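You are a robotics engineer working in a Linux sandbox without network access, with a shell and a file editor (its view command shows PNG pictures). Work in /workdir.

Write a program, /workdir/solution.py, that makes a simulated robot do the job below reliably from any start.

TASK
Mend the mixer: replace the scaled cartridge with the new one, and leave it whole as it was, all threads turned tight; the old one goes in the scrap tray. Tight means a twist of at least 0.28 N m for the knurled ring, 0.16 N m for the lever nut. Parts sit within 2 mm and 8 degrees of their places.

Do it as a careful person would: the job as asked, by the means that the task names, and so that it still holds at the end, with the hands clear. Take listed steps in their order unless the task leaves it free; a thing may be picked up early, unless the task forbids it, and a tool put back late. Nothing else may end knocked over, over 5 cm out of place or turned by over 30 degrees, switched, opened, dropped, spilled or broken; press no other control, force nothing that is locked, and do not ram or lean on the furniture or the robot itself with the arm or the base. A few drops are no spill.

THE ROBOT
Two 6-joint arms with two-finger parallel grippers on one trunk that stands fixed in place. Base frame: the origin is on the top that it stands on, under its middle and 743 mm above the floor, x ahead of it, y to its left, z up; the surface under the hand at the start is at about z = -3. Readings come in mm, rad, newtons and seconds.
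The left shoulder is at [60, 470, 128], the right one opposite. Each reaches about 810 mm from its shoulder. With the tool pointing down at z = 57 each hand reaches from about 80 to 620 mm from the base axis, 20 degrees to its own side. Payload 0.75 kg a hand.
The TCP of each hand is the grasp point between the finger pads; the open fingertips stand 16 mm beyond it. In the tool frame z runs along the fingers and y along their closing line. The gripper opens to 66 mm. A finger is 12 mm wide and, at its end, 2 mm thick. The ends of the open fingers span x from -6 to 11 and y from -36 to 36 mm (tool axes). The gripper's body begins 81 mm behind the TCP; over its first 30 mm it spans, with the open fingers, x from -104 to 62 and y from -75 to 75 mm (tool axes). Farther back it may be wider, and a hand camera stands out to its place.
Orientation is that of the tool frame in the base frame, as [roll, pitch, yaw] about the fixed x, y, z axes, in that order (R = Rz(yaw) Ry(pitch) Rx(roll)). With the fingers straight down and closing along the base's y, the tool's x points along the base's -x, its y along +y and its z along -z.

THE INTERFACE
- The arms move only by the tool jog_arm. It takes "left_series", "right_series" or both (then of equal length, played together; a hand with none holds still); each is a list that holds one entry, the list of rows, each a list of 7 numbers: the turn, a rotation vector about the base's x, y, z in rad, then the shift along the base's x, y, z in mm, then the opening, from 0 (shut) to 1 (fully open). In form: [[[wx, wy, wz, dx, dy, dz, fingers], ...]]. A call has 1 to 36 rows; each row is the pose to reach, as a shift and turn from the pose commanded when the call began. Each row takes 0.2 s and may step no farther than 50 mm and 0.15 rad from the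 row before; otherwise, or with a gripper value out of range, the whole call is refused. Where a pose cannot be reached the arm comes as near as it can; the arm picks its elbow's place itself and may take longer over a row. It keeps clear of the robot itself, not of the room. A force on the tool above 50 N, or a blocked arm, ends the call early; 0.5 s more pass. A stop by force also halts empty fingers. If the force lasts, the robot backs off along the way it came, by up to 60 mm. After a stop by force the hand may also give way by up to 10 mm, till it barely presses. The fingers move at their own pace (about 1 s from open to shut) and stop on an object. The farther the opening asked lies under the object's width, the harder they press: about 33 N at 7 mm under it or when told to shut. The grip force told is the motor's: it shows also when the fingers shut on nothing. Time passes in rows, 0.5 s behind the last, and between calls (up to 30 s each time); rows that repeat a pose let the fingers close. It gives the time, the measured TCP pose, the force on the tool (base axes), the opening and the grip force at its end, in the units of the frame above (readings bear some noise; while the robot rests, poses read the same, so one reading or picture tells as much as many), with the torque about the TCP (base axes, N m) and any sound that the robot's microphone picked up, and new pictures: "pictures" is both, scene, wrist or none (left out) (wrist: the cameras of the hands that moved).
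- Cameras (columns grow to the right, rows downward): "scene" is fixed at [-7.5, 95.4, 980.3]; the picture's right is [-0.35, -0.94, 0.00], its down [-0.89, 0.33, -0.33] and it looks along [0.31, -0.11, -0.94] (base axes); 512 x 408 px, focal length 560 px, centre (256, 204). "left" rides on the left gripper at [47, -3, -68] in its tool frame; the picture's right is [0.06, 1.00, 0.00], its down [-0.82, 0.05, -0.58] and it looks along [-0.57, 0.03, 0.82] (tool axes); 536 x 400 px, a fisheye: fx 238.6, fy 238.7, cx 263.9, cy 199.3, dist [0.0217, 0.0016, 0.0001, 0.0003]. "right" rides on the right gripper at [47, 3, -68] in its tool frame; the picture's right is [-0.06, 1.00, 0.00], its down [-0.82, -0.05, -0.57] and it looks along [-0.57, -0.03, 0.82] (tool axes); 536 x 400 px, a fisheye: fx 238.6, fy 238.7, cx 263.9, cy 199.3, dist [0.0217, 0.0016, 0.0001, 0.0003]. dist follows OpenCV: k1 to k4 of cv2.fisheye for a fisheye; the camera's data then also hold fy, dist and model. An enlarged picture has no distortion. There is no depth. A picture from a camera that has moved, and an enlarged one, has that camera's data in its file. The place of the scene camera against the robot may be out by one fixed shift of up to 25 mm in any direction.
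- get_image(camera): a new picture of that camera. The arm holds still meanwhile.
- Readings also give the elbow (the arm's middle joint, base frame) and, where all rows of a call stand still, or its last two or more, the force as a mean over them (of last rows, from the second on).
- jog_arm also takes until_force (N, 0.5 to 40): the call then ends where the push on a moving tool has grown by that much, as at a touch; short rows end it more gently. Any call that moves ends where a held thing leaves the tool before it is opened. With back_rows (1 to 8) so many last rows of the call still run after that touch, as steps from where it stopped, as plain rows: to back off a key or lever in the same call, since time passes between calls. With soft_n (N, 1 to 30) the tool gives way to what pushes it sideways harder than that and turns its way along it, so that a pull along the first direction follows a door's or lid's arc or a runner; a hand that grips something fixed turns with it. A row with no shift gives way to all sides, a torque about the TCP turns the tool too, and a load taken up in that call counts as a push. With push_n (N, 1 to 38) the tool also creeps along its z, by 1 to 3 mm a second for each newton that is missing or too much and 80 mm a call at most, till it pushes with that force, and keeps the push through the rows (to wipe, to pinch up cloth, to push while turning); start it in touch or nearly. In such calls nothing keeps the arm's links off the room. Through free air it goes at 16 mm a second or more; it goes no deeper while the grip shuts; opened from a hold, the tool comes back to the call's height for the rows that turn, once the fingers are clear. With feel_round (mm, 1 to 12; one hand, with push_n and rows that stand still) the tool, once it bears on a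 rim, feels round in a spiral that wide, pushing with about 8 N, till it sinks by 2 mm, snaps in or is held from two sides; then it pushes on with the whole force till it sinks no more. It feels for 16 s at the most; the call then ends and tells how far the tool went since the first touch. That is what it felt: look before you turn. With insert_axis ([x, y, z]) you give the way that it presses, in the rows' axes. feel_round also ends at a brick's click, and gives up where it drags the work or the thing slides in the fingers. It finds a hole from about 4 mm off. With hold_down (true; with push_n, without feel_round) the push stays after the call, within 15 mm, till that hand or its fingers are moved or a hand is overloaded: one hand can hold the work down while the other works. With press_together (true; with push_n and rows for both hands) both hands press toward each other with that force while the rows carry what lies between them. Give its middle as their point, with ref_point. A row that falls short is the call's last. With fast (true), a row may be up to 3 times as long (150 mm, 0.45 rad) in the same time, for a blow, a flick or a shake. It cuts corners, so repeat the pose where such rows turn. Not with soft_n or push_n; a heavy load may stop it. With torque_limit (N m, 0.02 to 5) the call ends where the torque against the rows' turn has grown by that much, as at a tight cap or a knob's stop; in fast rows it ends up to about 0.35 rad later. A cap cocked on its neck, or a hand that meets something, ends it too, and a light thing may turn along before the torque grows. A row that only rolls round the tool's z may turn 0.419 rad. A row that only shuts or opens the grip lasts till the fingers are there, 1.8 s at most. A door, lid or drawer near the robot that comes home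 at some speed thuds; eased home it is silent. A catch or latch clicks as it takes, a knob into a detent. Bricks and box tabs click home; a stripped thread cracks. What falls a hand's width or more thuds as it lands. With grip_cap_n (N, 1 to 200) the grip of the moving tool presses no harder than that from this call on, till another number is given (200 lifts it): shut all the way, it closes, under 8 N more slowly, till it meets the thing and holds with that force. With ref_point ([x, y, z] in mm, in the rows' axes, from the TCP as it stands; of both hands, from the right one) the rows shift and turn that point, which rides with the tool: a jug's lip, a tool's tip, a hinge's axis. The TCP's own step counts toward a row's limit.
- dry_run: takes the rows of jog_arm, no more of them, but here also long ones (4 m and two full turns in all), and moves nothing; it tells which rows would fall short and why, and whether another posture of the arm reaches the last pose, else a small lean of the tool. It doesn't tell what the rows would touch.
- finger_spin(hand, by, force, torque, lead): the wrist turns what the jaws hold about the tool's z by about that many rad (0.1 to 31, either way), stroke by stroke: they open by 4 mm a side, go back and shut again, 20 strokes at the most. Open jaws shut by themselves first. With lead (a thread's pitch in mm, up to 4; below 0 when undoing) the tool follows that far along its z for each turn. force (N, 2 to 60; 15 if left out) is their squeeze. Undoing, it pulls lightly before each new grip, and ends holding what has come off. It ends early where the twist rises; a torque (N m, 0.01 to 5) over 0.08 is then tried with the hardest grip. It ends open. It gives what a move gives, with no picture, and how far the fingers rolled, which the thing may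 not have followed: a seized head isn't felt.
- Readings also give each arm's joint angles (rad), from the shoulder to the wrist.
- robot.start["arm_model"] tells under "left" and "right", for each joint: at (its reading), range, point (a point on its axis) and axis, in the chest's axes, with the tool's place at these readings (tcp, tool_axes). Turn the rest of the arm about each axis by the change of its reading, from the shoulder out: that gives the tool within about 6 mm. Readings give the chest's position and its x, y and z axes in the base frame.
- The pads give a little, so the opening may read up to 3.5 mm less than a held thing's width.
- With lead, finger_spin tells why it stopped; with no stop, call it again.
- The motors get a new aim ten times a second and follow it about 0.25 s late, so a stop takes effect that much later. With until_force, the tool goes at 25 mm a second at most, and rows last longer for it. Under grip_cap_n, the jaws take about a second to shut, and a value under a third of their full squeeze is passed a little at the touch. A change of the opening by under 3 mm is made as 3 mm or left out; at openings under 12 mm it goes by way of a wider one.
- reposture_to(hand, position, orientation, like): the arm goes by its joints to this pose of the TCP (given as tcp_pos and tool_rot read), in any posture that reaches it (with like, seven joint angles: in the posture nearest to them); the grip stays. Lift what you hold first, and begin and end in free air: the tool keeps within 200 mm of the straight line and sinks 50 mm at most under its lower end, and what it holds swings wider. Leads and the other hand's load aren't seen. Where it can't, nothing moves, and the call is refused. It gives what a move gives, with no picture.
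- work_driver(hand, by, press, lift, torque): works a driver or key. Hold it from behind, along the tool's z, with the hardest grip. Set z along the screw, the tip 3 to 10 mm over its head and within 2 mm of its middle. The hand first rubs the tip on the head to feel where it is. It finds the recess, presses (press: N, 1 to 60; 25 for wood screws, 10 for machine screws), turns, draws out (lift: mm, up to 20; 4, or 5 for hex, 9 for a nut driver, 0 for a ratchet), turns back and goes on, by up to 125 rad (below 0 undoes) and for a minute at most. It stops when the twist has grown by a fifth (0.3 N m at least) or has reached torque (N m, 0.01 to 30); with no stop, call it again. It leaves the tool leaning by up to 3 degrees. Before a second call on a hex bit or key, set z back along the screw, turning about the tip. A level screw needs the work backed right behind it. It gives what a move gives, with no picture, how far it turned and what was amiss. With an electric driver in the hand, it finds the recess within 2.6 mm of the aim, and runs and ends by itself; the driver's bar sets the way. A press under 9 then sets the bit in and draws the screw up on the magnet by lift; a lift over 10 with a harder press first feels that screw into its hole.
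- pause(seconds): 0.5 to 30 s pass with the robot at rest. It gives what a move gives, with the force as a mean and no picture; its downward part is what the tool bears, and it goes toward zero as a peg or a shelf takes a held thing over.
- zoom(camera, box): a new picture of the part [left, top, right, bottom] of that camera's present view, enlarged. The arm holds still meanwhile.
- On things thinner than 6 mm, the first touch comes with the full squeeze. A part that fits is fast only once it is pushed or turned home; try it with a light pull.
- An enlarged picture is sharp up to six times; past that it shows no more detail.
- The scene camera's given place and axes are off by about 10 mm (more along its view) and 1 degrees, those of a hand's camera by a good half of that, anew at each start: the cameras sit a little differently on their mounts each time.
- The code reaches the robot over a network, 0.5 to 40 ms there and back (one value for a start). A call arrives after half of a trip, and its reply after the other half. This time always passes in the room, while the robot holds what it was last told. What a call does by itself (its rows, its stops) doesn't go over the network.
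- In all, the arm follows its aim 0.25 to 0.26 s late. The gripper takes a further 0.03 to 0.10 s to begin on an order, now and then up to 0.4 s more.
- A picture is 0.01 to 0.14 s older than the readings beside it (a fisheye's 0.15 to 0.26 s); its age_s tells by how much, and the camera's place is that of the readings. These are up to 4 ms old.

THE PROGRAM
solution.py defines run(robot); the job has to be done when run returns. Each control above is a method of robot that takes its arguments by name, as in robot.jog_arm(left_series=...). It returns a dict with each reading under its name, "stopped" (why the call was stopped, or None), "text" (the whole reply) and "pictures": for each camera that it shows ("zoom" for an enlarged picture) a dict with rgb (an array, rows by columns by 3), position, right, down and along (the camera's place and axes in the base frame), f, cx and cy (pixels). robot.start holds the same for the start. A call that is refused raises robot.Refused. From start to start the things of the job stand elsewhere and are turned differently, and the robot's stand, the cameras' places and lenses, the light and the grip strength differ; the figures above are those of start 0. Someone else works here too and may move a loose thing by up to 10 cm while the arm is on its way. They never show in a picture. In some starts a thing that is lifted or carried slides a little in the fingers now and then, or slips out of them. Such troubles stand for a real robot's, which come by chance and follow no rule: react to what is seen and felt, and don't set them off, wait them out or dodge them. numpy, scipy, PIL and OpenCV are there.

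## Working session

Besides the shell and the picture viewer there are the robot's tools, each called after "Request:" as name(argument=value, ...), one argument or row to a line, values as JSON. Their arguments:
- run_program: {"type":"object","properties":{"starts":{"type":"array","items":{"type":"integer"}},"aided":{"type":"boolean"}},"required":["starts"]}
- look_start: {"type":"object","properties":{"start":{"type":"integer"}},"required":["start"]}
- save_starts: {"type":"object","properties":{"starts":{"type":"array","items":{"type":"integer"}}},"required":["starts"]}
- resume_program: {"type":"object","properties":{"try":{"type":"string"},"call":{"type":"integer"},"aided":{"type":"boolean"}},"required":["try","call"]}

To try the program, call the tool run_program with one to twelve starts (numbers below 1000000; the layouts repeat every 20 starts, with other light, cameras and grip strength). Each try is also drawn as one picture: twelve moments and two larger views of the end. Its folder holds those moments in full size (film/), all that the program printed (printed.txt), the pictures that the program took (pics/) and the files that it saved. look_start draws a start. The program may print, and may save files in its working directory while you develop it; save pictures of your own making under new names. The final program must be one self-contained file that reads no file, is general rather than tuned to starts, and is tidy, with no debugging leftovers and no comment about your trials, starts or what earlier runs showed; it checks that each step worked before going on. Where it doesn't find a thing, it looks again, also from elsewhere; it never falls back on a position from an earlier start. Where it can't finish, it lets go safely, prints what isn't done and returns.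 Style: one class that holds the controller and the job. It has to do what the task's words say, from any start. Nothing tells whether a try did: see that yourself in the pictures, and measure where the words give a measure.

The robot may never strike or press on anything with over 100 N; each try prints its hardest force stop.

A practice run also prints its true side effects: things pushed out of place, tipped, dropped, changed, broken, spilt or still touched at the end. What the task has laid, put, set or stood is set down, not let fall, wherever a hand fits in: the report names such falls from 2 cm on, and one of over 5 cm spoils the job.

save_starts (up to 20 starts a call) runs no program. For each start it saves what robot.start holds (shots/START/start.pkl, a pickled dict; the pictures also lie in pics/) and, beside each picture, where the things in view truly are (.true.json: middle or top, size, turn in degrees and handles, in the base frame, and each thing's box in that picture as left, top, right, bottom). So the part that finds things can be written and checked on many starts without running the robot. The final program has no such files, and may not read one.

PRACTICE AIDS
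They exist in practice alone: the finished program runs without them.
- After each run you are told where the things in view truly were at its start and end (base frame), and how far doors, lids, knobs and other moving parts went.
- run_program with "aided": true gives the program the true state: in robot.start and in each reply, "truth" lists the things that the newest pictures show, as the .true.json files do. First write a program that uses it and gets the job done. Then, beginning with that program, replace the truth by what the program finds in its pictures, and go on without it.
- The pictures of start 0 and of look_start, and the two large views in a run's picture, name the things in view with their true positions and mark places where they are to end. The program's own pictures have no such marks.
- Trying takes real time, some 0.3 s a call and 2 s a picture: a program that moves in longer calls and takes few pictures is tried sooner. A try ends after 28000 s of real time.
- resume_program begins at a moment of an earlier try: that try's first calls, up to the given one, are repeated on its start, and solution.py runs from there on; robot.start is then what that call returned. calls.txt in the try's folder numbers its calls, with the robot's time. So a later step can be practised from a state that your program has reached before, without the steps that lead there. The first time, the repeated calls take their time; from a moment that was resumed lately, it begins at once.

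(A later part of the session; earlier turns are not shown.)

```bash
cd /workdir && cat src/a_geom.py src/b_vis.py
```

```text
"""Replace the cartridge of a mixer tap and put the tap together again.

Lengths are in mm, angles in rad. A pose is a 4 x 4 matrix.
"""
from functools import partial

import cv2
import numpy as np
from scipy.optimize import least_squares
from scipy.spatial.transform import Rotation

X, Y, Z = np.eye(3)
DOWN = np.diag([-1.0, 1.0, -1.0])
HANDS = ("left", "right")
HOME = np.array([220.0, 0, 300])
JOINTS = [0, 1, 3, 4, 5, 6]
COMPLIANCE = np.array([0, 3.85, 3.85, 0, 0, 0]) * 1e-6
OPENING = 66.0
TIP = 16.0
SPARE_GAP = 15.0
STROKE = 4.9
FAR = 520.0
SURE = 0.6


# ---------------------------------------------------------------- geometry

def turn(w):
    return Rotation.from_rotvec(w).as_matrix()


def rotvec(rot):
    return Rotation.from_matrix(rot).as_rotvec()


def pose(rot=np.eye(3), at=(0, 0, 0)):
    m = np.eye(4)
    m[:3, :3], m[:3, 3] = rot, at
    return m


def inverse(m):
    return pose(m[:3, :3].T, -m[:3, :3].T @ m[:3, 3])


def apply(m, points):
    return np.asarray(points, float) @ m[:3, :3].T + m[:3, 3]


def nudge(m, x):
    """The pose turned by x[:3] (in 0.01 rad) and shifted by x[3:6], in its own axes."""
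    return m @ pose(turn(np.asarray(x[:3]) / 100), x[3:6])


def upright(at, yaw=0.0):
    return pose(turn(Z * yaw), at)


def pointing_down(at, yaw=0.0):
    return pose(turn(Z * yaw) @ DOWN, at)


def raised(m, height):
    return pose(at=Z * height) @ m


def heading(m):
    """The yaw of a pose; it serves for upright things and for a tool that points down."""
    return np.arctan2(-m[0, 1], m[1, 1])


def bearing(v):
    return np.arctan2(v[1], v[0])


def wrap(angle, period=2 * np.pi):
    return (angle + period / 2) % period - period / 2


def unit(v):
    return v / (np.linalg.norm(v, axis=-1, keepdims=True) + 1e-12)


def orthonormal(columns):
    u, _, vt = np.linalg.svd(np.array(columns, float).T)
    return u @ vt


def forward(arm, q):
    """The tool's pose at these joint angles, and its Jacobian (shift, then turn)."""
    m, axes, points = pose(at=arm["chest"]), [], []
    for axis, point, rot in zip(arm["axes"], arm["points"], turn(arm["axes"] * (q - arm["at"])[:, None])):
        axes.append(m[:3, :3] @ axis)
        points.append(apply(m, point))
        m = m @ pose(rot, point - rot @ point)
    m = m @ arm["tool"]
    return m, np.hstack([np.cross(axes, m[:3, 3] - points), axes]).T


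def difference(goal, now):
    return np.r_[goal[:3, 3] - now[:3, 3], rotvec(goal[:3, :3] @ now[:3, :3].T)]


def joints_for(arm, goal, q):
    """The joint angles next to q that give this pose, and by how many mm they miss it."""
    weight = np.array([1, 1, 1, 200, 200, 200])
    for _ in range(40):
        now, jac = forward(arm, q)
        miss = difference(goal, now) * weight
        if np.linalg.norm(miss) < 1e-3:
            break
        jac = jac * weight[:, None]
        step = np.linalg.solve(jac.T @ jac + 4 * np.eye(6), jac.T @ miss)
        q = np.clip(q + step * min(1, 0.4 / (abs(step).max() + 1e-12)), *arm["range"].T)
    return q, np.linalg.norm(miss)


# ---------------------------------------------------------------- pictures

def project(pic, points):
    """Pixels of points given in the camera's axes."""
    x, y, z = np.moveaxis(np.asarray(points, float), -1, 0)
    if pic.get("model") == "fisheye":
        r = np.hypot(x, y) + 1e-9
        angle = np.arctan2(r, z)
        scale = angle * np.polyval([*pic["dist"][::-1], 1], angle ** 2) / r
    else:
        scale = 1 / np.maximum(z, 1e-3)
    return np.stack([pic["f"] * x * scale + pic["cx"], pic.get("fy", pic["f"]) * y * scale + pic["cy"]], -1)


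def sight_lines(pic, pixels):
    """Directions, in the camera's axes, that these pixels look along."""
    pixels = np.asarray(pixels, float)
    x = (pixels[..., 0] - pic["cx"]) / pic["f"]
    y = (pixels[..., 1] - pic["cy"]) / pic.get("fy", pic["f"])
    if pic.get("model") != "fisheye":
        return unit(np.stack([x, y, np.ones_like(x)], -1))
    angle = r = np.hypot(x, y) + 1e-9
    for _ in range(6):
        angle = r / np.polyval([*pic["dist"][::-1], 1], angle ** 2)
    return np.stack([x / r * np.sin(angle), y / r * np.sin(angle), np.cos(angle)], -1)


def given_pose(pic):
    return pose(orthonormal([pic["right"], pic["down"], pic["along"]]), pic["position"])


def sample(image, pixels):
    """The image at these pixels; NaN outside of it."""
    pixels = np.asarray(pixels, np.float32)
    flat = pixels.reshape(-1, 2) - 0.5
    padded = np.resize(flat, (-(-len(flat) // 1024), 1024, 2))
    values = cv2.remap(image, padded, None, cv2.INTER_LINEAR, borderValue=(np.nan,) * 4)
    return values.reshape(-1, *image.shape[2:])[:len(flat)].reshape(pixels.shape[:-1] + image.shape[2:])


def smooth(pic, sigma=0.8):
    return cv2.GaussianBlur(pic["rgb"].astype(np.float32), (0, 0), sigma)


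def blueness(rgb):
    return (rgb[..., 2] - rgb[..., 0]) / (rgb[..., 2] + rgb[..., 0] + 12)


def outline(pic, m, points, along, outward):
    """Pixels and outward pixel normals of edge points of a thing at pose m in the camera's axes."""
    pixels = project(pic, apply(m, points))
    tangent = project(pic, apply(m, points + 0.1 * along)) - pixels
    normal = unit(tangent[..., ::-1] * [-1, 1])
    side = ((project(pic, apply(m, points + 0.1 * outward)) - pixels) * normal).sum(-1)
    return pixels, normal * np.where(side < 0, -1, 1)[..., None]


def find_edges(image, pixels, normals, reach):
    """The steepest step on each normal, and its strength: a rise in a plain image, any in colour."""
    steps = np.arange(-reach - 0.5, reach + 0.6, 0.5)
    line = pixels[:, None] + normals[:, None] * steps[:, None]
    side = (normals[:, ::-1] * [-1, 1])[:, None]
    profile = np.mean([sample(image, line + k * side) for k in (-1.5, 0, 1.5)], 0)
    slope = profile[:, 2:] - profile[:, :-2]
    if slope.ndim == 3:
        slope = np.linalg.norm(slope, axis=2)
    seen = ~np.isnan(slope).any(1)
    slope = np.nan_to_num(slope)
    best = np.clip(slope.argmax(1), 1, slope.shape[1] - 2)
    before, peak, after = (slope[np.arange(len(slope)), best + k] for k in (-1, 0, 1))
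    fine = np.clip(0.5 * (before - after) / np.minimum(before - 2 * peak + after, -1e-6), -1, 1)
    return pixels + normals * (steps[best + 1] + 0.5 * fine)[:, None], peak * seen


def circle(radius, height, count=48):
    """Points, tangents and outward directions of a level circle round the z axis."""
    angle = np.arange(count) * 2 * np.pi / count
    outward = np.stack([np.cos(angle), np.sin(angle), 0 * angle], -1)
    return outward * radius + Z * height, np.cross(Z, outward), outward


def grid(span, step):
    """Level shifts within a square."""
    s = np.arange(-span, span + step / 2, step)
    return np.stack([*np.meshgrid(s, s), np.zeros((len(s), len(s)))], -1).reshape(-1, 3)



def in_sight(pic, points):
    """Which points of the room lie well inside the lens's field and are not hidden by the fingers."""
    eye = apply(inverse(pic["tool"]), pic["pose"][:3, 3])
    rays = apply(inverse(pic["tool"]), points) - eye
    seen = (unit(apply(inverse(pic["pose"]), points))[..., 2] > 0.62) & (unit(rays)[..., 2] > 0.4)
    for above in (0, 3, 6, 10, 15, 21, 28, 36, 45, 55):
        share = (TIP + 1 - above - eye[2]) / np.maximum(rays[..., 2], 1)
        x, y = eye[0] + rays[..., 0] * share, abs(eye[1] + rays[..., 1] * share) - pic["gap"] / 2
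        seen &= ~((share < 1) & (x > -4 - 0.4 * above) & (x < 10 + 0.2 * above) & (y > -1.5) & (y < 4 + 0.8 * above))
    return seen


def top_view(pic, points):
    """The picture's colours at points of the room; NaN where they are not seen."""
    image = smooth(pic)
    if pic.get("held"):
        name, m = pic["held"]
        corners = np.vstack([hull(PARTS[name]) * [1.25, 1.25, height] for height in (-0.2, 1.1)])
        pixels = project(pic, apply(inverse(pic["pose"]) @ pic["tool"] @ m, corners))
        cv2.fillConvexPoly(image, cv2.convexHull(pixels.astype(np.int32)), (np.nan,) * 3)
    colours = sample(image, project(pic, apply(inverse(pic["pose"]), points)))
    colours[~in_sight(pic, points)] = np.nan
    return colours


# ---------------------------------------------------------------- the table

CELL = 4.0
TABLE = np.stack(np.meshgrid(np.arange(-60, 640, CELL), np.arange(-480, 620, CELL), [0.0], indexing="ij"), -1)[:, :, 0]


def is_red(colours):
    return colours[..., 0] > 1.9 * colours[..., 1] + 4


def is_bare(colours):
    """Which cells of a top view have the colour of the table, which fills most of the robot's reach."""
    blue = blueness(colours)
    near = blue[(TABLE[..., 0] < 400) & (abs(TABLE[..., 1]) < 380) & ~np.isnan(blue)]
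    return abs(blue - np.percentile(near, 70)) < 0.11 if len(near) else blue > 1


def spot_rectangle(votes, half, height):
    """The pose of the rectangle that best holds the cells voting 1 and shuts out those voting -1, or None."""
    x, y, _ = np.moveaxis(grid(30 * CELL, CELL).reshape(61, 61, 3), -1, 0)
    best = 0.5, None
    for yaw in np.radians(np.arange(-90, 90, 3)):
        c, s = np.cos(yaw), np.sin(yaw)
        beyond = np.maximum(abs(c * x + s * y) - half[0], abs(c * y - s * x) - half[1]).T
        inside, around = beyond < 0, (beyond >= 0) & (beyond < 20)
        score = cv2.filter2D(votes.astype(np.float32), -1, inside / inside.sum() - around / around.sum(),
                             borderType=cv2.BORDER_CONSTANT) / 2
        if score.max() > best[0]:
            best = score.max(), upright(TABLE.reshape(-1, 3)[score.argmax()] + Z * height, yaw)
    return best[1]


def spot_plate(pic):
    colours = top_view(pic, TABLE + Z * PLATE[2])
    return spot_rectangle(np.where(is_bare(colours) | is_red(colours), -1, 1) * ~np.isnan(colours[..., 0]), PLATE, 0)

# ---------------------------------------------------------------- the fingers and the mixer

FINGER_OUTLINE = np.array([[12.05, 12, -6.9], [7.7, 1.55, 16], [7.7, 0, 16], [-2.42, 0, 16.2], [-15.64, 3.68, -20]])
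PLATE = np.array([55.1, 80.1, 8.4])
DISC_RADIUS, DISC_HEIGHT = 7.4, 161.8


def finger_outline(gap):
    """Points, tangents and outward directions of both fingers' silhouettes, in the tool's axes."""
    points, along, outward = [], [], []
    corners = FINGER_OUTLINE + Y * (gap / 2 - 0.07)
    for i, count, out in ((0, 14, X + Y), (2, 8, -Y), (3, 16, -Y)):
        share = np.linspace(0, 1, count + 2)[1:-1, None]
        for mirror in ([1, 1, 1], [1, -1, 1]):
            points.append((corners[i] + (corners[i + 1] - corners[i]) * share) * mirror)
            along.append(np.tile(unit(corners[i + 1] - corners[i]) * mirror, (count, 1)))
            outward.append(np.tile(out * mirror, (count, 1)))
    return np.vstack(points), np.vstack(along), np.vstack(outward)


def fit_mount(shots, given):
    """The camera's pose on the tool, from (picture, finger gap) pairs, and the share of edges that agree."""
    grays = [np.log(smooth(pic).mean(2) + 10) for pic, _ in shots]
    shifts = np.concatenate([grid(12, 1.0) + Z * z for z in np.arange(-14, 14.1, 1.5)]) @ given[:3, :3].T
    score = 0
    for (pic, gap), gray in zip(shots, grays):
        points, along, outward = (a[::2] for a in finger_outline(gap))
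        normals = outline(pic, inverse(given), points, along, outward)[1]
        pixels = project(pic, apply(inverse(given), points - shifts[:, None]))
        soft = cv2.GaussianBlur(gray, (0, 0), 3)
        rise = sample(soft, pixels + 6 * normals) - sample(soft, pixels - 6 * normals)
        score = score + np.clip(np.nan_to_num(rise), -0.7, 0.7).sum(1)
    x = np.r_[0, 0, 0, shifts[score.argmax()] @ given[:3, :3]]
    for reach in (12, 6, 3):
        found = []
        for (pic, gap), gray in zip(shots, grays):
            points, along, outward = finger_outline(gap)
            pixels, normals = outline(pic, inverse(nudge(given, x)), points, along, outward)
            edges, strength = find_edges(gray, pixels, normals, reach)
            edges = find_edges(np.exp(gray), edges, normals, 2)[0]
            found.append((pic, *(a[strength > 0.04] for a in (points, edges, normals))))

        def misses(x):
            m = inverse(nudge(given, x))
            return np.concatenate([((project(pic, apply(m, p)) - e) * n).sum(1) for pic, p, e, n in found]
                                  + [x[:3] / 3, x[3:] / 30])
        fit = least_squares(misses, x, loss="soft_l1", f_scale=reach / 6)
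        x = fit.x
    return nudge(given, x), (abs(fit.fun[:-6]) < 1).sum() / (len(points) * len(shots))


def plate_outline(eye, count=28):
    """Points, tangents and outward directions of the base plate's rim that the mixer does not hide."""
    points, outward = [], []
    for out in (X, -X, Y, -Y):
        half, side = abs(out) @ PLATE, np.cross(Z, out)
        slant = unit(np.array([max(half - 1 - eye @ out, 0), eye[2] - PLATE[2]]))
        length = np.linspace(-1, 1, count)[:, None] * (abs(side) @ PLATE - 4)
        points.append(out * (half - 1 + slant[1]) + Z * (PLATE[2] - 1 + slant[0]) + side * length)
        outward.append(np.tile(out, (count, 1)))
    points, outward = np.vstack(points), np.vstack(outward)
    x, y, z = np.moveaxis(points + (eye - points) * np.linspace(0, 150 / eye[2], 30)[:, None, None], -1, 0)
    seen = ~((np.hypot(x, y) < 27) | ((x < 0) & (x > -130) & (abs(y) < 16) & (z > 40))).any(0)
    return points[seen], np.cross(Z, outward[seen]), outward[seen]


def plate_edges(pic, m, reach):
    points, along, outward = plate_outline(inverse(m)[:3, 3])
    pixels, normals = outline(pic, m, points, along, outward)
    scale = pic["f"] / np.linalg.norm(m[:3, 3])
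    edges, strength = find_edges(blueness(smooth(pic)), pixels, normals, max(2, reach * scale))
    good = (strength > max(0.008, 0.3 * np.percentile(strength, 70))) & in_sight(pic, apply(pic["pose"] @ m, points))
    return points[good], edges[good], normals[good] / scale


def search_plate(pic, m, span):
    """The plate's pose, shifted and turned in its own plane to where its rim shows best."""
    points, _, outward = plate_outline(inverse(m)[:3, 3], 14)
    blue = blueness(smooth(pic, 1.2 * pic["f"] / np.linalg.norm(m[:3, 3])))
    shifts, best = grid(span, 1.5), (-np.inf, m)
    for yaw in np.radians(np.linspace(-1, 1, 7) * span / 4):
        for lift in np.linspace(-1, 1, 3) * span / 3:
            trial = m @ upright(Z * lift, yaw)
            outer, inner = (sample(blue, project(pic, apply(trial, points + k * outward + shifts[:, None])))
                            for k in (2.5, -2.5))
            score = np.clip(np.nan_to_num(outer - inner), -0.12, 0.12).sum(1)
            if score.max() > best[0]:
                best = score.max(), trial @ pose(at=shifts[score.argmax()])
    return best[1]


def search_circle(pic, m, radius, height, span):
    """The level shift and the scale at which a circle lies best on edges, and how well (0 to 1)."""
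    gray = smooth(pic, 1.0).mean(2)
    slope = np.dstack([cv2.Sobel(gray, -1, 1, 0), cv2.Sobel(gray, -1, 0, 1)]) / 8
    shifts, best = grid(span, 0.3), (-1, None, None)
    for scale in (0.92, 0.96, 1, 1.04, 1.08):
        points, along, outward = circle(radius * scale, height, 32)
        normals = outline(pic, m, points, along, outward)[1]
        g = sample(slope, project(pic, apply(m, points + shifts[:, None])))
        score = np.nan_to_num((g * normals).sum(-1) ** 2 / ((g * g).sum(-1) + 4)).mean(1)
        if score.max() > best[0]:
            best = score.max(), shifts[score.argmax()], scale
    return best


def fit_mixer(pic, m, span):
    """The whole mixer's pose in the camera's axes, from its plate and the disc on its nut, or None."""
    m = search_plate(pic, m, span)
    score, shift, scale = search_circle(pic, m, DISC_RADIUS, DISC_HEIGHT, min(span, 20))
    if score < 0.7:
        return None
    points, along, outward = circle(DISC_RADIUS * scale, DISC_HEIGHT)
    pixels, normals = outline(pic, m, points + shift, along, outward)
    disc = (circle(DISC_RADIUS, DISC_HEIGHT)[0], find_edges(smooth(pic), pixels, normals, 3)[0],
            normals * np.linalg.norm(m[:3, 3]) / pic["f"])
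    for reach in (5, 2.5, 1.5):
        points, edges, normals = (np.vstack(a) for a in zip(plate_edges(pic, m, reach), disc))
        fit = least_squares(lambda x: ((project(pic, apply(nudge(m, x), points)) - edges) * normals).sum(1),
                            np.zeros(6), loss="soft_l1" if reach > 3 else "cauchy", f_scale=reach / 6)
        m = nudge(m, fit.x)
    return m if (abs(fit.fun[:-48]) < 0.5).sum() > 40 else None
```

```bash
cd /workdir && cat src/b_wparts.py; sed -n 290,318p src/d_job.py; cat dev/harness.py; cat dev/summ.py
```

```text
# ---------------------------------------------------------------- the parts

OLD, NEW = "old cartridge", "new cartridge"


def mirrored(lines, *mirrors):
    lines = np.array(lines, float).reshape(-1, 2, 3)
    for mirror in mirrors:
        lines = np.concatenate([lines, lines * mirror])
    return lines


# Each part in its own axes, with the origin in the middle of its foot.
#   rims: radius, height, rounding, side (1 outer, -1 hole), face (1 top, -1 underside)
#   lines: straight edges, which tell how it is turned; solids: radius, from height, to height
#   seat: its foot's height on the mixer; grip: the fingertips' height on it; width: the gap when it is held
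#   ledge: a finger gap at which the fingertips land on it, and the height of that face
#   thread: pitch, the least turns from start to tight, the twist asked for, the twist aimed at, the last steps
CARTRIDGE = {
    "rims": [(17.5, 30, 0.5, 1, 1), (13, 52.8, 1.5, 1, 1), (17.5, 3.4, 0.5, 1, -1), (13, 30, 0, 1, -1)],
    "lines": mirrored([[6.5, 1.15, 52.8], [10.5, 1.15, 52.8], [4.3, 0.5, 72.1], [4.3, 3.5, 72.1],
                       [0.5, 4.3, 72.1], [3.5, 4.3, 72.1]], [1, -1, 1], [-1, 1, 1]),
    "solids": [(17.5, 0, 30), (12.8, 30, 52), (5.3, 52, 70), (3.5, 70, 85)],
    "seat": 70.5, "grip": 40.5, "width": 24.9, "ledge": (17, 52.7)}
PARTS = {
    "nut": {"rims": [(7.4, 15.1, 0, 1, 1), (11.8, 14.8, 2.5, 1, 1), (11.8, 0.3, 0.5, 1, -1)],
            "lines": mirrored([]), "solids": [(12, 0, 15)],
            "seat": 146.7, "grip": 4.3, "width": 22.8, "ledge": (13, 15), "thread": (1.0, 3.7, 0.16, 0.29, 0.1)},
    "lever": {"rims": [(3.35, 17, 0.3, -1, 1), (23.6, 13.5, 0.5, 1, 1)], "solids": [(24, 0, 17)],
              "lines": mirrored([[-30, 9.4, 12.3], [-84, 9, 20.8], [-88, 1, 21.4], [-88, 7, 21.4]], [1, -1, 1]),
              "seat": 129.7, "grip": 4.5, "width": 47.4, "ledge": (20, 17)},
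    "dome": {"rims": [(12.2, 20.6, 0.5, -1, 1), (23.8, 20.4, 10, 1, 1), (23.7, 0.3, 0.5, 1, -1)],
             "lines": mirrored([]), "solids": [(24, 0, 21)],
             "seat": 108.4, "grip": 3.8, "width": 47.0, "ledge": (25, 20.6)},
    "ring": {"rims": [(13.4, 18, 0.5, -1, 1), (20.25, 18.2, 0.5, 1, 1), (20, 8, 0.5, 1, -1)],
             "lines": mirrored([]), "solids": [(20.5, 0, 18)],
             "seat": 100.6, "grip": 10.8, "width": 40.0, "ledge": (31, 18), "thread": (1.5, 2.75, 0.28, 0.46, 0.06)},
    OLD: CARTRIDGE,
    NEW: CARTRIDGE}


def rim_edges(shape, eye):
    edges = []
    for radius, height, rounding, side, face in shape["rims"]:
        points, along, outward = circle(radius - side * rounding, height - face * rounding, 40 if radius > 5 else 20)
        sideways, upward = ((eye - points) * outward).sum(1) * side, (eye - points)[:, 2] * face
        skyline, crease = sideways * upward < 0, (sideways > 0) & (upward > 0)
        normal = unit(np.where(skyline, np.abs([upward, sideways]), 1).T)
        points = points + rounding * (normal[:, :1] * outward * side + normal[:, 1:] * Z * face)
        edges.append(np.stack([points, along, outward])[:, skyline | crease & (rounding < 1)])
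    return np.concatenate(edges, 1)


def line_edges(shape):
    edges = [np.zeros((3, 0, 3))]
    for start, end in shape["lines"]:
        points = np.linspace(start, end, 3 + int(np.linalg.norm(end - start) / 4))
        along = np.broadcast_to(unit(end - start), points.shape)
        edges.append(np.stack([points, along, np.cross(Z, along)]))
    return np.concatenate(edges, 1)


def hull(shape):
    """Points round the top of a part, in its own axes."""
    return np.vstack([circle(radius, top, 16)[0] for radius, _, top in shape["solids"]] + [line_edges(shape)[0]])


def clearance(name):
    """How far above their grip on a standing part the fingers pass well over it."""
    return hull(PARTS[name])[:, 2].max() - PARTS[name]["grip"] + 18


def part_edges(pic, shape, m, rims=True, lines=True):
    """Points, tangents and outward directions of those edges of a part at pose m that the picture can show."""
    eye = apply(inverse(m), pic["pose"][:3, 3])
    edges = np.concatenate([rim_edges(shape, eye)] * rims + [line_edges(shape)] * lines, 1)
    x, y, z = np.moveaxis(edges[0] + unit(eye - edges[0]) * np.arange(2, 100, 2)[:, None, None], -1, 0)
    seen = in_sight(pic, apply(m, edges[0]))
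    for radius, low, high in shape["solids"][1:]:
        seen &= ~((np.hypot(x, y) < radius) & (z > low) & (z < high)).any(0)
    return edges[:, seen]


def edge_field(pic, sigma):
    """The direction of the edge at each pixel, as a doubled angle's cosine and sine that fade where there is none."""
    colours = np.log(smooth(pic, sigma) + 15)
    gx, gy = cv2.Sobel(colours, -1, 1, 0), cv2.Sobel(colours, -1, 0, 1)
    xx, yy, xy = (gx * gx).sum(2), (gy * gy).sum(2), (gx * gy).sum(2)
    floor = max(4 * np.percentile(xx + yy, 40), (0.15 / sigma) ** 2)
    return np.dstack([xx - yy, 2 * xy]) / (xx + yy + floor)[..., None]


def edge_scores(pic, field, m, edges, shifts=np.zeros((1, 3))):
    """How well (up to 1) these edges of a part at pose m lie on the picture's, for each shift in its axes."""
    m = inverse(pic["pose"]) @ m
    nx, ny = outline(pic, m, *edges)[1].T
    found = np.nan_to_num(sample(field, project(pic, apply(m, edges[0] + shifts[:, None]))))
    return (found[..., 0] * (nx * nx - ny * ny) + found[..., 1] * 2 * nx * ny).sum(1) / max(len(nx), 20)


def pixels_per_mm(pic, at):
    return pic["f"] / max(apply(inverse(pic["pose"]), at)[2], 40)


def best_turn(pic, shape, m):
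    """The pose turned about its own axis to where the part's straight edges show best."""
    field = edge_field(pic, max(0.7 * pixels_per_mm(pic, m[:3, 3]), 1))
    trials = [m @ upright((0, 0, 0), yaw) for yaw in np.radians(np.arange(0, 360, 1.5))]
    return max(trials, key=lambda t: edge_scores(pic, field, t, line_edges(shape), grid(0.6, 0.6)).max())


def refine_part(pic, shape, m, slack):
    """The pose fitted to the edges, as far as its slack (see nudge) lets it; and how well it then lies on them."""
    start, x, scale = m, np.zeros(6), pixels_per_mm(pic, apply(m, Z * shape["grip"]))
    colours = np.sqrt(smooth(pic) + 5)
    for reach in (1.6, 0.9, 0.5):
        edges = part_edges(pic, shape, m)
        if edges.shape[1] < 20:
            return m, 0.0
        pixels, normals = outline(pic, inverse(pic["pose"]) @ m, *edges)
        found, strength = find_edges(colours, pixels, normals, max(reach * scale, 1.5))
        weight = np.minimum(strength / (np.median(strength) + 1e-6), 1) / scale

        def misses(x):
            pixels = project(pic, apply(inverse(pic["pose"]) @ slack(start, x), edges[0]))
            return np.r_[((pixels - found) * normals).sum(1) * weight, x / 30, x[2] * (len(shape["lines"]) == 0)]
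        x = least_squares(misses, x, loss="cauchy", f_scale=reach / 4).x
        m = slack(start, x)
    return m, edge_scores(pic, edge_field(pic, max(0.3 * scale, 1)), m, edges)[0]


def on_table(m, x):
    return nudge(m, x * [0, 0, 3, 1, 1, 0])


def has_colour_of(pic, name, m):
    """Tells the new cartridge, which is bluer than the table, from all else."""
    shape = PARTS[name]
    inner, outer = (blueness(top_view(pic, apply(m, circle(*c)[0])))
                    for c in ((shape["solids"][0][0] - 7, shape["rims"][1][1]), (45, 0)))
    inner, outer = inner[~np.isnan(inner)], outer[~np.isnan(outer)]
    if len(inner) == 0 or len(outer) == 0:
        return False
    return (np.median(inner) > max(np.percentile(outer, 75), 0.05)) == (name == NEW)


def candidates(pic, name, around, span):
    """Poses within so many mm of a point at which a part may be standing, the likeliest first."""
    field = edge_field(pic, max(0.7 * pixels_per_mm(pic, around), 1))
    shifts, found = grid(15, 1.25), []
    for tile in grid(15 * np.ceil(span / 15 - 1), 30):
        m = upright(around + tile)
        edges = part_edges(pic, PARTS[name], m, lines=False)
        if edges.shape[1] > 30:
            scores = edge_scores(pic, field, m, edges[:, ::2], shifts)
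            found.append((scores.max(), m @ pose(at=shifts[scores.argmax()])))
    return [m for score, m in sorted(found, key=lambda f: -f[0])[:10] if score > 0.3 and has_colour_of(pic, name, m)]


def find_standing(pic, name, around, span):
    """The pose of a part that stands on the table within so many mm of a point, or None."""
    shape, best = PARTS[name], (None, SURE)
    for m in candidates(pic, name, around, span):
        if len(shape["lines"]):
            m = best_turn(pic, shape, m)
        best = max(best, refine_part(pic, shape, m, on_table), key=lambda fit: fit[1])
    return best[0]


def find_held(pic, name, held):
    """The pose in the tool's axes of a part between the fingers, which may have slid and swung from the given one."""
    shape, tool = PARTS[name], pic["tool"]

    def in_fingers(m, x):
        return nudge(tool, x * [0.1, 1, 0, 1, 0.3, 1]) @ inverse(tool) @ nudge(m, x * [0, 0, 3, 0, 0, 0])
    field = edge_field(pic, 0.6 * pixels_per_mm(pic, tool[:3, 3]))
    slides = grid(10, 0.8)[:, [0, 2, 1]]
    best = -1, None
    for swing in np.radians(np.arange(-24, 25, 4)):
        m = tool @ pose(turn(Y * swing), Z * 10) @ pose(at=-Z * 10) @ held
        shifts = slides @ tool[:3, :3].T @ m[:3, :3]
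        scores = edge_scores(pic, field, m, part_edges(pic, shape, m), shifts)
        scores -= 0.005 * np.linalg.norm(slides, axis=1) + 0.15 * abs(swing)
        if scores.max() > best[0]:
            best = scores.max(), m @ pose(at=shifts[scores.argmax()])
    m, score = refine_part(pic, shape, best[1], in_fingers)
    return inverse(tool) @ m, score


# ---------------------------------------------------------------- room to move

TRAY = np.array([80.0, 60.0, 30.0])
TRAY_FLOOR = 4.0
HAND_BLOCKS = ((25, 62, 15, 70), (-40, 40, 75, 92), (-135, 0, 35, 95))


def rectangle(half, height):
    """Points along the sides of a level rectangle."""
    corners = np.array([[1, 1], [1, -1], [-1, -1], [-1, 1], [1, 1]]) * half[:2]
    points = np.vstack([np.linspace(a, b, 2 + int(np.linalg.norm(b - a) / 7)) for a, b in zip(corners, corners[1:])])
    return np.c_[points, np.full(len(points), height)]


def column(radius, heights):
    return np.vstack([circle(radius, height, int(radius))[0] for height in heights])


MIXER_HULL = np.vstack([rectangle(PLATE, PLATE[2]), rectangle([50, 13], 88) - 74 * X, column(24, (40, 75, 108))])
POST_HULL = np.vstack([column(58, [50]), column(45, [90]), column(28, range(100, 500, 50))])


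def level_distance(a, b):
    return np.linalg.norm((np.asarray(a) - b)[..., :2], axis=-1)


def overlap(obstacles, m, gap, margin, carried=None):
    """By how much a tool at pose m must rise to keep a margin from these points. Carried: points in its axes."""
    x, y, z = apply(inverse(m), obstacles[level_distance(obstacles, m[:3, 3]) < 150 + margin]).T
    side = abs(y) - gap / 2 - margin
    finger = np.max([(side - 2) / 0.45, (-x - 3 - margin) / 0.42, (x - 8 - margin) / 0.3, 0 * x], 0)
    underside = np.where((side < 26) & (abs(x) < 30 + margin), np.minimum(finger, 55), np.inf)
    for low, high, half, above in HAND_BLOCKS:
        below = (x > low - margin) & (x < high + margin) & (abs(y) < half + margin)
        underside[below] = np.minimum(underside[below], above)
    if carried is not None and len(x):
        below = level_distance(np.c_[x, y][:, None], carried[:, :2]).min(1) < margin + 4
        underside[below] = TIP - carried[:, 2].max()
    return np.max(TIP - z - underside, initial=-1000) + margin / 2


def spot_tray(pics):
    """The pose of the scrap tray's rim, or None."""
    views = [top_view(pic, TABLE + Z * TRAY[2]) for pic in pics]
    seen = np.sum([~np.isnan(colours[..., 0]) for colours in views], 0)
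    red = np.sum([is_red(colours) for colours in views], 0)
    return spot_rectangle((2 * red - seen) / np.maximum(seen, 1), TRAY, 0)


def tray_is_filled(pic, tray):
    """Whether something as large as a cartridge hides a part of the tray's floor."""
    cells = grid(TRAY[0], 2)
    colours = top_view(pic, apply(tray, cells[(abs(cells) < TRAY - 10).all(1)] + Z * TRAY_FLOOR))
    return (~np.isnan(colours[:, 0]) & ~is_red(colours)).sum() > 120
            self.travel(hand, raised(m, 140 if purpose == "tray" else 100))
            if not self.spot_is_as_known(hand, purpose, place[:3, 3]):
                continue
            self.move(hand, raised(m, 30), 16)
            self.look_at_held(hand)
            m = place @ inverse(self.held[hand][1])
            self.move(hand, raised(m, 9), 8)
            self.check_held(hand)
            short = self.press(hand, raised(m, -12), force=3)
            self.floor[hand] += 0.5 * np.clip(short - 12, -3, 3)
            self.release(hand)
            self.rise(hand, clearance(name))
            if purpose != "tray" and self.look_for(hand, name, self.places[name][:3, 3], 15) is None:
                self.search(hand, name)
            return purpose
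        raise Unfinished(f"there is no free spot for the {name}")

    def fetch(self, name):
        """Get a part from the table into the left hand; the right hand brings it nearer if need be."""
        for _ in range(8):
            at = self.places[name][:3, 3]
            if self.reach("left", at) < FAR + 10:
                self.go_home("right")
                if self.pick("left", name):
                    return
            else:
                self.go_home("left")
                if self.pick("right", name):
                    self.set_down("right", "between")
"""Development wrapper: logs calls, keeps checkpoints and pictures."""
import sys,pickle,time,traceback,copy,os
import mixer
from mixer import *
np.set_printoptions(precision=2,suppress=True,linewidth=220)
LOG=open('log.txt','w')
def log(*a): print(*a,file=LOG,flush=True)
class Spy:
    def __init__(s,robot,n=0): s._r=robot;s.start=robot.start;s.Refused=robot.Refused;s.n=n;s.truth={};s.hist=[];s._t(robot.start)
    def _t(s,r):
        for t in r.get('truth') or []:
            if 'centre' in t: s.truth[t['name']]=t
    def __getattr__(s,name):
        f=getattr(s._r,name)
        def g(**k):
            s.n+=1
            r=f(**k);s._t(r)
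            s.hist.append((s.n,name,k,{a:b for a,b in r.items() if a!='pictures'}))
            if name not in('jog_arm','zoom','pause','get_image') or r.get('stopped') or 'heard' in r['text'] or 'short' in r['text'] or any(o in k for o in('push_n','until_force','torque_limit','soft_n')):
                extra=[l for l in r['text'].split('\n') if not l.startswith(('left_','right_','chest','time_s','left joints','right joints','truth'))]
                log(f'  [{s.n}]',name,{a:b for a,b in k.items() if 'series' not in a},'stopped:',r.get('stopped'),'|',' / '.join(extra)[:400])
            return r
        return g
def state(job): return {k:copy.deepcopy(v) for k,v in job.__dict__.items() if k not in('robot','now') and not callable(v)}
def checkpoint(job,name):
    pickle.dump((job.robot.n,state(job),{a:b for a,b in job.now.items() if a!='pictures'}),open(f'cp_{name}.pkl','wb'));log('== checkpoint',name,'call',job.robot.n,'t',job.now['time_s'])
def restore(robot,path,cls=None):
    n,st,now=pickle.load(open(path,'rb'));cls=cls or MixerRepair
    job=cls.__new__(cls);job.__dict__.update(st);job.robot=Spy(robot,n);job.now=robot.start if 'left_tcp_pos' in robot.start else now
    return job
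def rel(job,h='left'):
    m=inverse(job.mixer)@job.tool(h);w=rotvec(m[:3,:3]@(turn(Z*heading(m))@DOWN).T)
    return f"tip {apply(m,Z*TIP).round(1)} tilt {np.degrees(w[:2]).round(1)} yaw {np.degrees(heading(m)):.1f} gap {job.gap(h)} grip {job.now[h+'_grip_force']} F {job.now[h+'_ft_force']} Tz {job.now[h+'_torque'][2]}"
SHOTS=[]
def keep(pic,tag,**k):
    SHOTS.append(dict(tag=tag,pic=pic,**k));pickle.dump(SHOTS,open('shots.pkl','wb'))
    cv2.imwrite(f's{len(SHOTS):02d}_{tag}.png',pic['rgb'][...,::-1])
def scene_zoom(job,P,tag,margin=4):
    sc=job.__dict__.get('scene') or job.robot.start['pictures']['scene']
    uv=project(sc,apply(inverse(given_pose(sc)),P));lo=uv.min(0)-margin;hi=uv.max(0)+margin
    keep(job.robot.zoom(camera='scene',box=[int(v) for v in(*np.maximum(lo,0),*np.minimum(hi,[512,408]))])['pictures']['zoom'],tag)
def tr(job,name):
    t=job.robot.truth.get(name)
    if not t: return f'{name}: -'
    c=apply(inverse(job.robot.W),t['centre']) if isinstance(job.robot.__dict__.get('W'),np.ndarray) else np.array(t['centre'])
    return f"{name}: {c.round(0)} yaw {t['yaw']} tilt {t['tilt']} z {t['foot_top_z']} size {t['size']}"
class Lab:
    """Helpers for hand experiments in the mixer's frame."""
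    def __init__(s,job,start,h='left'):
        s.job=job;s.h=h;job.scene=pickle.load(open(f'/workdir/shots/{start}/start.pkl','rb'))['pictures']['scene']
    def at(s,x,y,z,yaw=0): return s.job.mixer@pointing_down([x,y,z+TIP],yaw)
    def box(s,x,y,z0,z1,r=35): return apply(s.job.mixer,[[x+a,y+b,z] for a in(-r,r) for b in(-r,r) for z in(z0,z1)])
    def look(s,tag,x=0,y=0,z0=90,z1=200,r=35,scene=True):
        job,h=s.job,s.h;job.rest()
        keep(job.close_up(h,apply(job.tool(h),[[x,y,z] for x in(-30,30) for y in(-35,35) for z in(0,50)])),tag,tool=job.tool(h),mixer=job.mixer,gap=job.gap(h),truth=copy.deepcopy(job.robot.truth))
        if scene: scene_zoom(job,s.box(x,y,z0,z1,r),tag+'S')
    def down(s,x,y,z,yaw=0):
        job,h=s.job,s.h
        job.move(h,s.at(x,y,z+15,yaw));job.settle(h,s.at(x,y,z+8,yaw),1.5,2)
        job.move(h,s.at(x,y,z-1,yaw),speed=4);log('down',rel(job))

def truth_mixer(job):
    t=job.robot.truth['dome cover'];return upright([t['centre'][0],t['centre'][1],t['foot_top_z'][0]-108],np.radians(t['yaw']+90))
def tipz(job,h='left'): return apply(inverse(job.mixer)@job.tool(h),Z*TIP)[2]
def unscrew(L,z,width,pitch,name):
    job,h,at=L.job,L.h,L.at
    job.move(h,at(0,0,z+25));job.roll(h,-3.5);job.fingers(h,width+14);job.settle(h,at(0,0,z+25,-3.5),1,3);job.move(h,at(0,0,z,-3.5),speed=8)
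    for i in range(8):
        n=job.robot.n;ok=job.settle(h,at(0,0,z,-3.5),0.8,1.3);n=job.robot.n-n
        job.fingers(h,0,grip_cap_n=200);z0=tipz(job);log('grip',ok,n,rel(job),job.now['time_s'])
        job.move(h,pose(at=Z*1.5)@job.tool(h),load=0)
        a=job.roll(h,4.9,pitch*4.9/6.28);z1=tipz(job);log('turned',round(a,2),rel(job))
        job.move(h,pose(at=Z*6)@job.tool(h),load=0);log('pull',round(tipz(job)-z1,1),round(tipz(job)-z0,1),rel(job))
        if tipz(job)-z0>4.5: return True
        job.move(h,job.tool(h),load=0);job.fingers(h,width+12);job.roll(h,-a);z+=pitch*4.9/6.28
def fetch(L,x,y,z,g=66):
    job,h,at=L.job,L.h,L.at
    job.move(h,at(0,0,200));job.move(h,at(x,y,200));job.fingers(h,g);job.move(h,at(x,y,z+25));job.settle(h,at(x,y,z+25),1,3);job.move(h,at(x,y,z),speed=8);job.settle(h,at(x,y,z));job.fingers(h,0,grip_cap_n=200);log('grip',rel(job))
    job.move(h,at(x,y,200));job.move(h,at(0,0,200))
def lower(L,x,y,zend,yaw=0,top=6,step=3):
    job,h,at=L.job,L.h,L.at;load=0;stuck=0
    for i in range(30):
        z=tipz(job);job.move(h,at(x,y,z-step,yaw),load=load);p=z-tipz(job);log('   dn',round(load),rel(job))
        stuck=stuck+1 if load>=top and p<.4 else 0;load=np.clip(load+1.0*(step-p),0,top)
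        if tipz(job)<zend or stuck>1: break
import sys,re,glob
for d in sorted(glob.glob(f'/workdir/runs/{sys.argv[1]}*')):
    L=open(d+'/log.txt').read().split('\n');print('==',d.split('/')[-1])
    ff={};odd=[];tw=[];heard=[];seen=[];sc=[];cands=[]
    for i,l in enumerate(L):
        if m:=re.search(r'feel_foot (\w+).* -> ([\d.]+)',l): ff.setdefault('cart' if m[1] in('old','new') else m[1],[]).append(round(float(m[2]),1))
        if m:=re.search(r'tighten ([\d.]+) -> ([\d.-]+)',l): tw.append(m[2]+'('+L[i-1].replace('rolls','').strip()+')')
        if m:=re.search(r'\[(\d+)\].*heard: (.*)',l): heard.append(m[1]+':'+m[2])
        if m:=re.search(r' cand .* ([\d.-]+)$',l): cands.append(float(m[1]))
        if 'look_for' in l:
            if 'None' not in l and cands: sc.append(max(cands))
            else: odd.append(l.strip()[:110]+str(cands))
            cands=[]
        if 'look_at_held' in l and ('False' in l or L[i-1].split(']')[0].split('[')[-1] in l): odd.append(l.strip()[:40]+L[i-1].strip())
        elif re.search(r'-> False|> search|stopped: [^N]|Error|Unfinished|Dropped|short',l): odd.append(l.strip()[:230])
    print(' feet',ff);print(' twist',*tw,'heard',*heard,'min score',min(sc,default=0))
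    for o in odd[:14]: print('   !',o)
```

```bash
cd /workdir && for d in runs/037_start20[3-7] runs/037_start21[1-7]; do echo $d; grep -B1 "feel_foot" $d/log.txt | grep -v "^--" | awk '/press/{match($0,/tip \[[^]]*\]/); t=substr($0,RSTART,RLENGTH); n=split(t,a," "); z=a[n]; if(z=="]") z=a[n-1]} /feel_foot/{printf "%s%s:%s->%s  ", $3, ($4=="cartridge"?$5:$4), z, $NF} END{print ""}'; done; ls runs/037_start217; sed -n 1,400p runs/037_start217/log.txt | grep -A60 "fit the ring" | cut -c1-220
```

```text
runs/037_start203
nut->:160.4]->145.28  lever->:145.5]->128.40  dome->:127.7]->107.14  ring->:118.9]->100.82  old->:121.5]->68.80  new30:121.7]->68.83  ring3:117.4]->99.33  dome30:127.9]->107.14  lever3:145.6]->128.47  nut3:160.2]->145.06  
runs/037_start204
nut->:159.4]->144.47  lever->:144.5]->128.07  dome->:127.1]->106.58  ring->:117.2]->99.29  old->:120.6]->68.34  new30:120.5]->68.06  ring3:116.7]->98.79  dome30:126.8]->107.67  dome35:126.6]->106.18  lever3:144.5]->127.75  nut3:159.3]->144.46  
runs/037_start205
nut->:160.3]->145.17  lever->:145.2]->129.27  dome->:127.2]->106.59  ring->:117.5]->99.40  old->:121.1]->68.27  new30:121.6]->69.11  ring3:117.2]->99.15  dome30:127.7]->106.87  lever3:145.->128.38  nut3:159.9]->144.80  
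runs/037_start206
nut->:159.9]->144.80  lever->:145.3]->128.29  dome->:127.3]->106.81  ring->:117.5]->99.49  old->:121.3]->68.61  new30:120.8]->68.50  ring3:117.4]->99.41  dome30:127.4]->106.90  lever3:145.1]->128.09  nut3:160.->145.01  
runs/037_start207
nut->:160.1]->144.83  lever->:145.3]->128.72  dome->:127.5]->106.90  ring->:117.4]->99.40  old->:121.4]->68.78  new30:121.4]->68.59  ring3:117.4]->99.38  dome30:127.6]->107.02  lever3:145.1]->128.11  nut3:160.1]->145.10  
runs/037_start211
nut->:160.7]->145.81  lever->:144.6]->127.70  dome->:127.1]->106.61  ring->:117.9]->100.01  old->:120.8]->68.11  new30:120.6]->68.10  ring3:116.9]->98.90  dome30:126.7]->106.30  lever3:144.7]->127.79  nut3:159.3]->144.39  
runs/037_start212
nut->:160.6]->145.63  lever->:144.5]->127.59  dome->:126.9]->106.41  ring->:117.9]->100.01  old->:120.7]->68.12  new30:120.7]->68.24  ring3:116.8]->98.92  dome30:126.7]->106.29  lever3:144.7]->127.80  nut3:159.3]->144.34  
runs/037_start214
nut->:160.1]->145.24  lever->:144.2]->127.28  dome->:126.9]->106.48  ring->:116.6]->98.69  old->:120.4]->67.86  new30:120.2]->67.82  ring3:116.6]->98.68  dome30:126.4]->107.13  lever3:144.2]->127.44  nut3:158.9]->144.00  
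runs/037_start215
nut->:161.4]->146.48  lever->:145.7]->129.59  dome->:128.1]->108.50  ring->:117.9]->100.08  old->:121.9]->69.71  new30:121.6]->69.36  ring3:118.->100.09  dome30:127.6]->107.60  lever3:146.->129.18  nut3:160.6]->145.75  
runs/037_start216
nut->:159.5]->144.45  lever->:144.4]->127.45  dome->:126.9]->106.26  ring->:117.7]->99.84  old->:120.9]->68.23  new30:120.7]->68.02  ring3:116.8]->99.56  dome30:126.7]->106.23  lever3:144.6]->128.10  nut3:159.2]->144.24  
runs/037_start217
nut->:160.1]->145.13  lever->:145.5]->128.69  dome->:127.7]->107.12  ring->:118.2]->100.32  old->:121.6]->68.91  new30:121.3]->69.01  ring->:122.1]->104.19  ring3:117.5]->99.61  dome30:127.5]->108.54  dome35:127.5]->107.22  lever3:145.6]->128.82  nut3:160.3]->145.40  
calls.txt
cp_0.pkl
cp_1.pkl
cp_10.pkl
cp_11.pkl
cp_12.pkl
cp_2.pkl
cp_3.pkl
cp_4.pkl
cp_5.pkl
cp_6.pkl
cp_7.pkl
cp_8.pkl
cp_9.pkl
film
film.png
hist.pkl
log.txt
moves.txt
pics
pics.pkl
printed.txt
solution.py
# 8 fit the ring
> pick left ring
 [520] best_grasp left ring [120.2 130.6  -6.4]@-155 -> (-0.40, 0) 
   cand [120.8 130.7  -6.4]@0 0.93
 [526] look_for left ring [120.2 130.6  -6.4] 15 -> [120.8 130.7  -6.4]@0 
   cand [120.6 130.5  -6.4]@-0 0.91
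 [530] look_for left ring [120.8 130.7  -6.4] 15 -> [120.6 130.5  -6.4]@-0 
 [531] grip left ring [120.6 130.5  -6.4]@-0 -> True tip [-189.9   12.6    8.8] tilt [-0.   0.1] yaw -28.2 gap 39.5 grip 33.0 F [1.2, -1.8, 4.1] Tz 0.03 held [-0.2  0.  26.2] pitch 0.1
[533] pick left ring -> True 
> lower_onto ring
   seen [ 0.2  0.1 25.7] pitch -0.5 dyaw 0.0 score 0.84
 [537] look_at_held left -> True  held [-0.2  0.  26.2] pitch 0.1
 [560] press left [310.9 136.2 115.8]@87 6 -> 13.66 tip [ -0.1  -0.6 118.5] tilt [-0.3 -0.2] yaw 82.0 gap 39.5 grip 33.1 F [-0.9, 0.2, 13.3] Tz 0.03
 [579] press left [310.3 136.8 115.8]@87 6 -> 13.86 tip [ -0.4  -0.3 118.7] tilt [-0.3 -0.2] yaw 82.0 gap 39.5 grip 33.0 F [-0.9, -1.1, 12.9] Tz 0.01
 [599] press left [311.  134.9 115.8]@87 6 -> 13.97 tip [ -0.2  -0.8 118.8] tilt [-0.2 -0.2] yaw 82.1 gap 39.5 grip 33.1 F [-3.0, 6.4, 10.8] Tz 0.0
 [612] press left [311.9 137.4 115.8]@87 6 -> 15.15 tip [  0.3  -0.4 120. ] tilt [-0.3 -0.4] yaw 81.9 gap 39.5 grip 33.2 F [-1.0, -0.4, 11.8] Tz 0.02
 [621] press left [309.2 135.9 115.8]@87 6 -> 15.55 tip [ -0.5  -0.7 120.4] tilt [-0.4 -0.3] yaw 82.1 gap 39.5 grip 33.2 F [2.3, -2.9, 16.1] Tz -0.04
  [624] jog_arm {} stopped: stopped in row 3 (left hand): the held thing left the tool; the commanded pose is now the measured one | stopped in row 3 (left hand): the held thing left the tool; the commanded pose is now t
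> recover ring
  [660] press left [311.  136.3 121.5]@5 3.00 -> 11.49 tip [  0.9  -0.4 122.1] tilt [-0.5 -0.3] yaw -0.0 gap 30.7 grip 0.8 F [0.6, -0.7, 13.6] Tz 0.01
 [662] feel_foot ring -> 104.19 
[662] recover ring -> 104.19 
> unscrew ring 104.19
 [673] grip left ring [311.  136.3  99.1]@5 -> True tip [  0.3  -0.3 115.1] tilt [-0.3  0. ] yaw 161.1 gap 39.5 grip 33.5 F [0.9, -0.2, 1.0] Tz 0.0 held [-0.4  0.  26.9] pitch 0.1
  rolls *4
[676] unscrew ring 104.19 -> None 
> lower_onto ring
   seen [-0.3  0.  26.1] pitch -1.4 dyaw -0.0 score 0.86
 [680] look_at_held left -> True  held [-0.4  0.  26.9] pitch 0.1
 [701] press left [311.1 135.9 116.5]@87 6 -> 9.80 tip [ -0.1  -0.8 115.3] tilt [-0.2  0.2] yaw 82.0 gap 39.5 grip 32.9 F [-2.2, 0.7, 18.3] Tz 0.06
[701] lower_onto ring -> True 
> screw_on ring
   rolls *7 *7 *4 *5 *0 *5 *3 *5 *0 *3 *4 *1 5
 [717] release left -> None tip [  1.5  -2.  113.2] tilt [-1.4 -0.4] yaw 161.2 gap 55.4 grip 0.1 F [3.8, -5.4, 0.4] Tz 0.0
 [727] grip left ring [311.  136.3  98.4]@5 -> True tip [ -0.2   0.1 114.7] tilt [-0.1  0.4] yaw 81.8 gap 40.1 grip 32.3 F [-1.2, 2.9, 0.8] Tz 0.03 held [ 0.   0.  27.3] pitch 0.1
   rolls *2 *1 *6 *5 *4 *4 *2 *-3 *0 *3 *-2 *0 3
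 [743] release left -> None tip [  0.3  -1.7 113.1] tilt [-1.5 -0. ] yaw 161.2 gap 55.0 grip 0.0 F [0.6, -0.6, -2.8] Tz -0.02
 [747] grip left ring [311.  136.3  97.2]@5 -> True tip [ -0.1   0.3 112.5] tilt [ 0.1 -0.1] yaw 82.0 gap 39.7 grip 33.1 F [-4.7, 6.0, -0.5] Tz 0.0 held [ 0.3  0.  26.3] pitch -0.1
   rolls *4 *3 *1 *3 *3 *5 *1 *3 *3 *-1 *-2 *1 6
 [763] release left -> None tip [  0.3  -1.7 109.9] tilt [-1.6  0.2] yaw 160.9 gap 54.6 grip 0.0 F [3.2, -5.1, 1.2] Tz 0.02
 [769] grip left ring [311.  136.3  96.5]@5 -> True tip [ -0.2   0.2 112.3] tilt [ 0.4 -0. ] yaw 82.1 gap 40.1 grip 32.4 F [-1.1, 2.7, -0.2] Tz -0.04 held [ 0.3  0.  26.7] pitch -0.4
   rolls *7 *6 *5 *4 *-3 *3 *-3 5 4 0 3 2 6 2 2 3 5 1 4 3 2 3 1 1 0 3 5 19
   rolls 24 32 38 47 38 32 37 45 51 55
 [808] tighten 0.49 -> 0.51 tip [  2.3   0.9 111.5] tilt [-1.5 -0.2] yaw -162.7 gap 39.7 grip 31.5 F [3.2, -5.6, -0.7] Tz 0.55
 [810] release left -> None tip [  3.3  -0.6 111.1] tilt [-2.  -0.4] yaw -162.8 gap 54.6 grip 0.0 F [4.1, -4.4, 0.8] Tz -0.01
[810] screw_on ring -> True 
 [823] press left [311.  136.3 121.5]@5 3 -> 6.91 tip [  0.2  -0.2 117.5] tilt [-0.1 -0.3] yaw 0.1 gap 31.1 grip 1.7 F [-1.5, 0.4, 14.1] Tz 0.03
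[825] feel_foot ring 3 -> 99.61 
== checkpoint 8 call 825 t 1087.5
# 9 fit the dome
> pick left dome
 [825] best_grasp left dome [347.5 347.7  -6.4]@-80 -> (-1.15, 0) 
   cand [347.6 347.1  -6.4]@-0 0.89
 [831] look_for left dome [347.5 347.7  -6.4] 15 -> [347.6 347.1  -6.4]@-0 
   cand [347.6 347.4  -6.4]@0 0.90
 [842] look_for left dome [347.6 347.1  -6.4] 15 -> [347.6 347.4  -6.4]@0 
 [843] grip left dome [347.6 347.4  -6.4]@0 -> True tip [ 54.8 206.8   1.9] tilt [0.1 0.4] yaw -71.4 gap 46.4 grip 32.3 F [-2.1, 0.0, -0.3] Tz 0.02 held [-0.4  0.  19.2] pitch 0.2
[845] pick left dome -> True 
> lower_onto dome
   seen [-0.4  0.  17.5] pitch 0.2 dyaw 0.0 score 0.88
 [849] look_at_held left -> True  held [-0.4  0.  19.2] pitch 0.2
```

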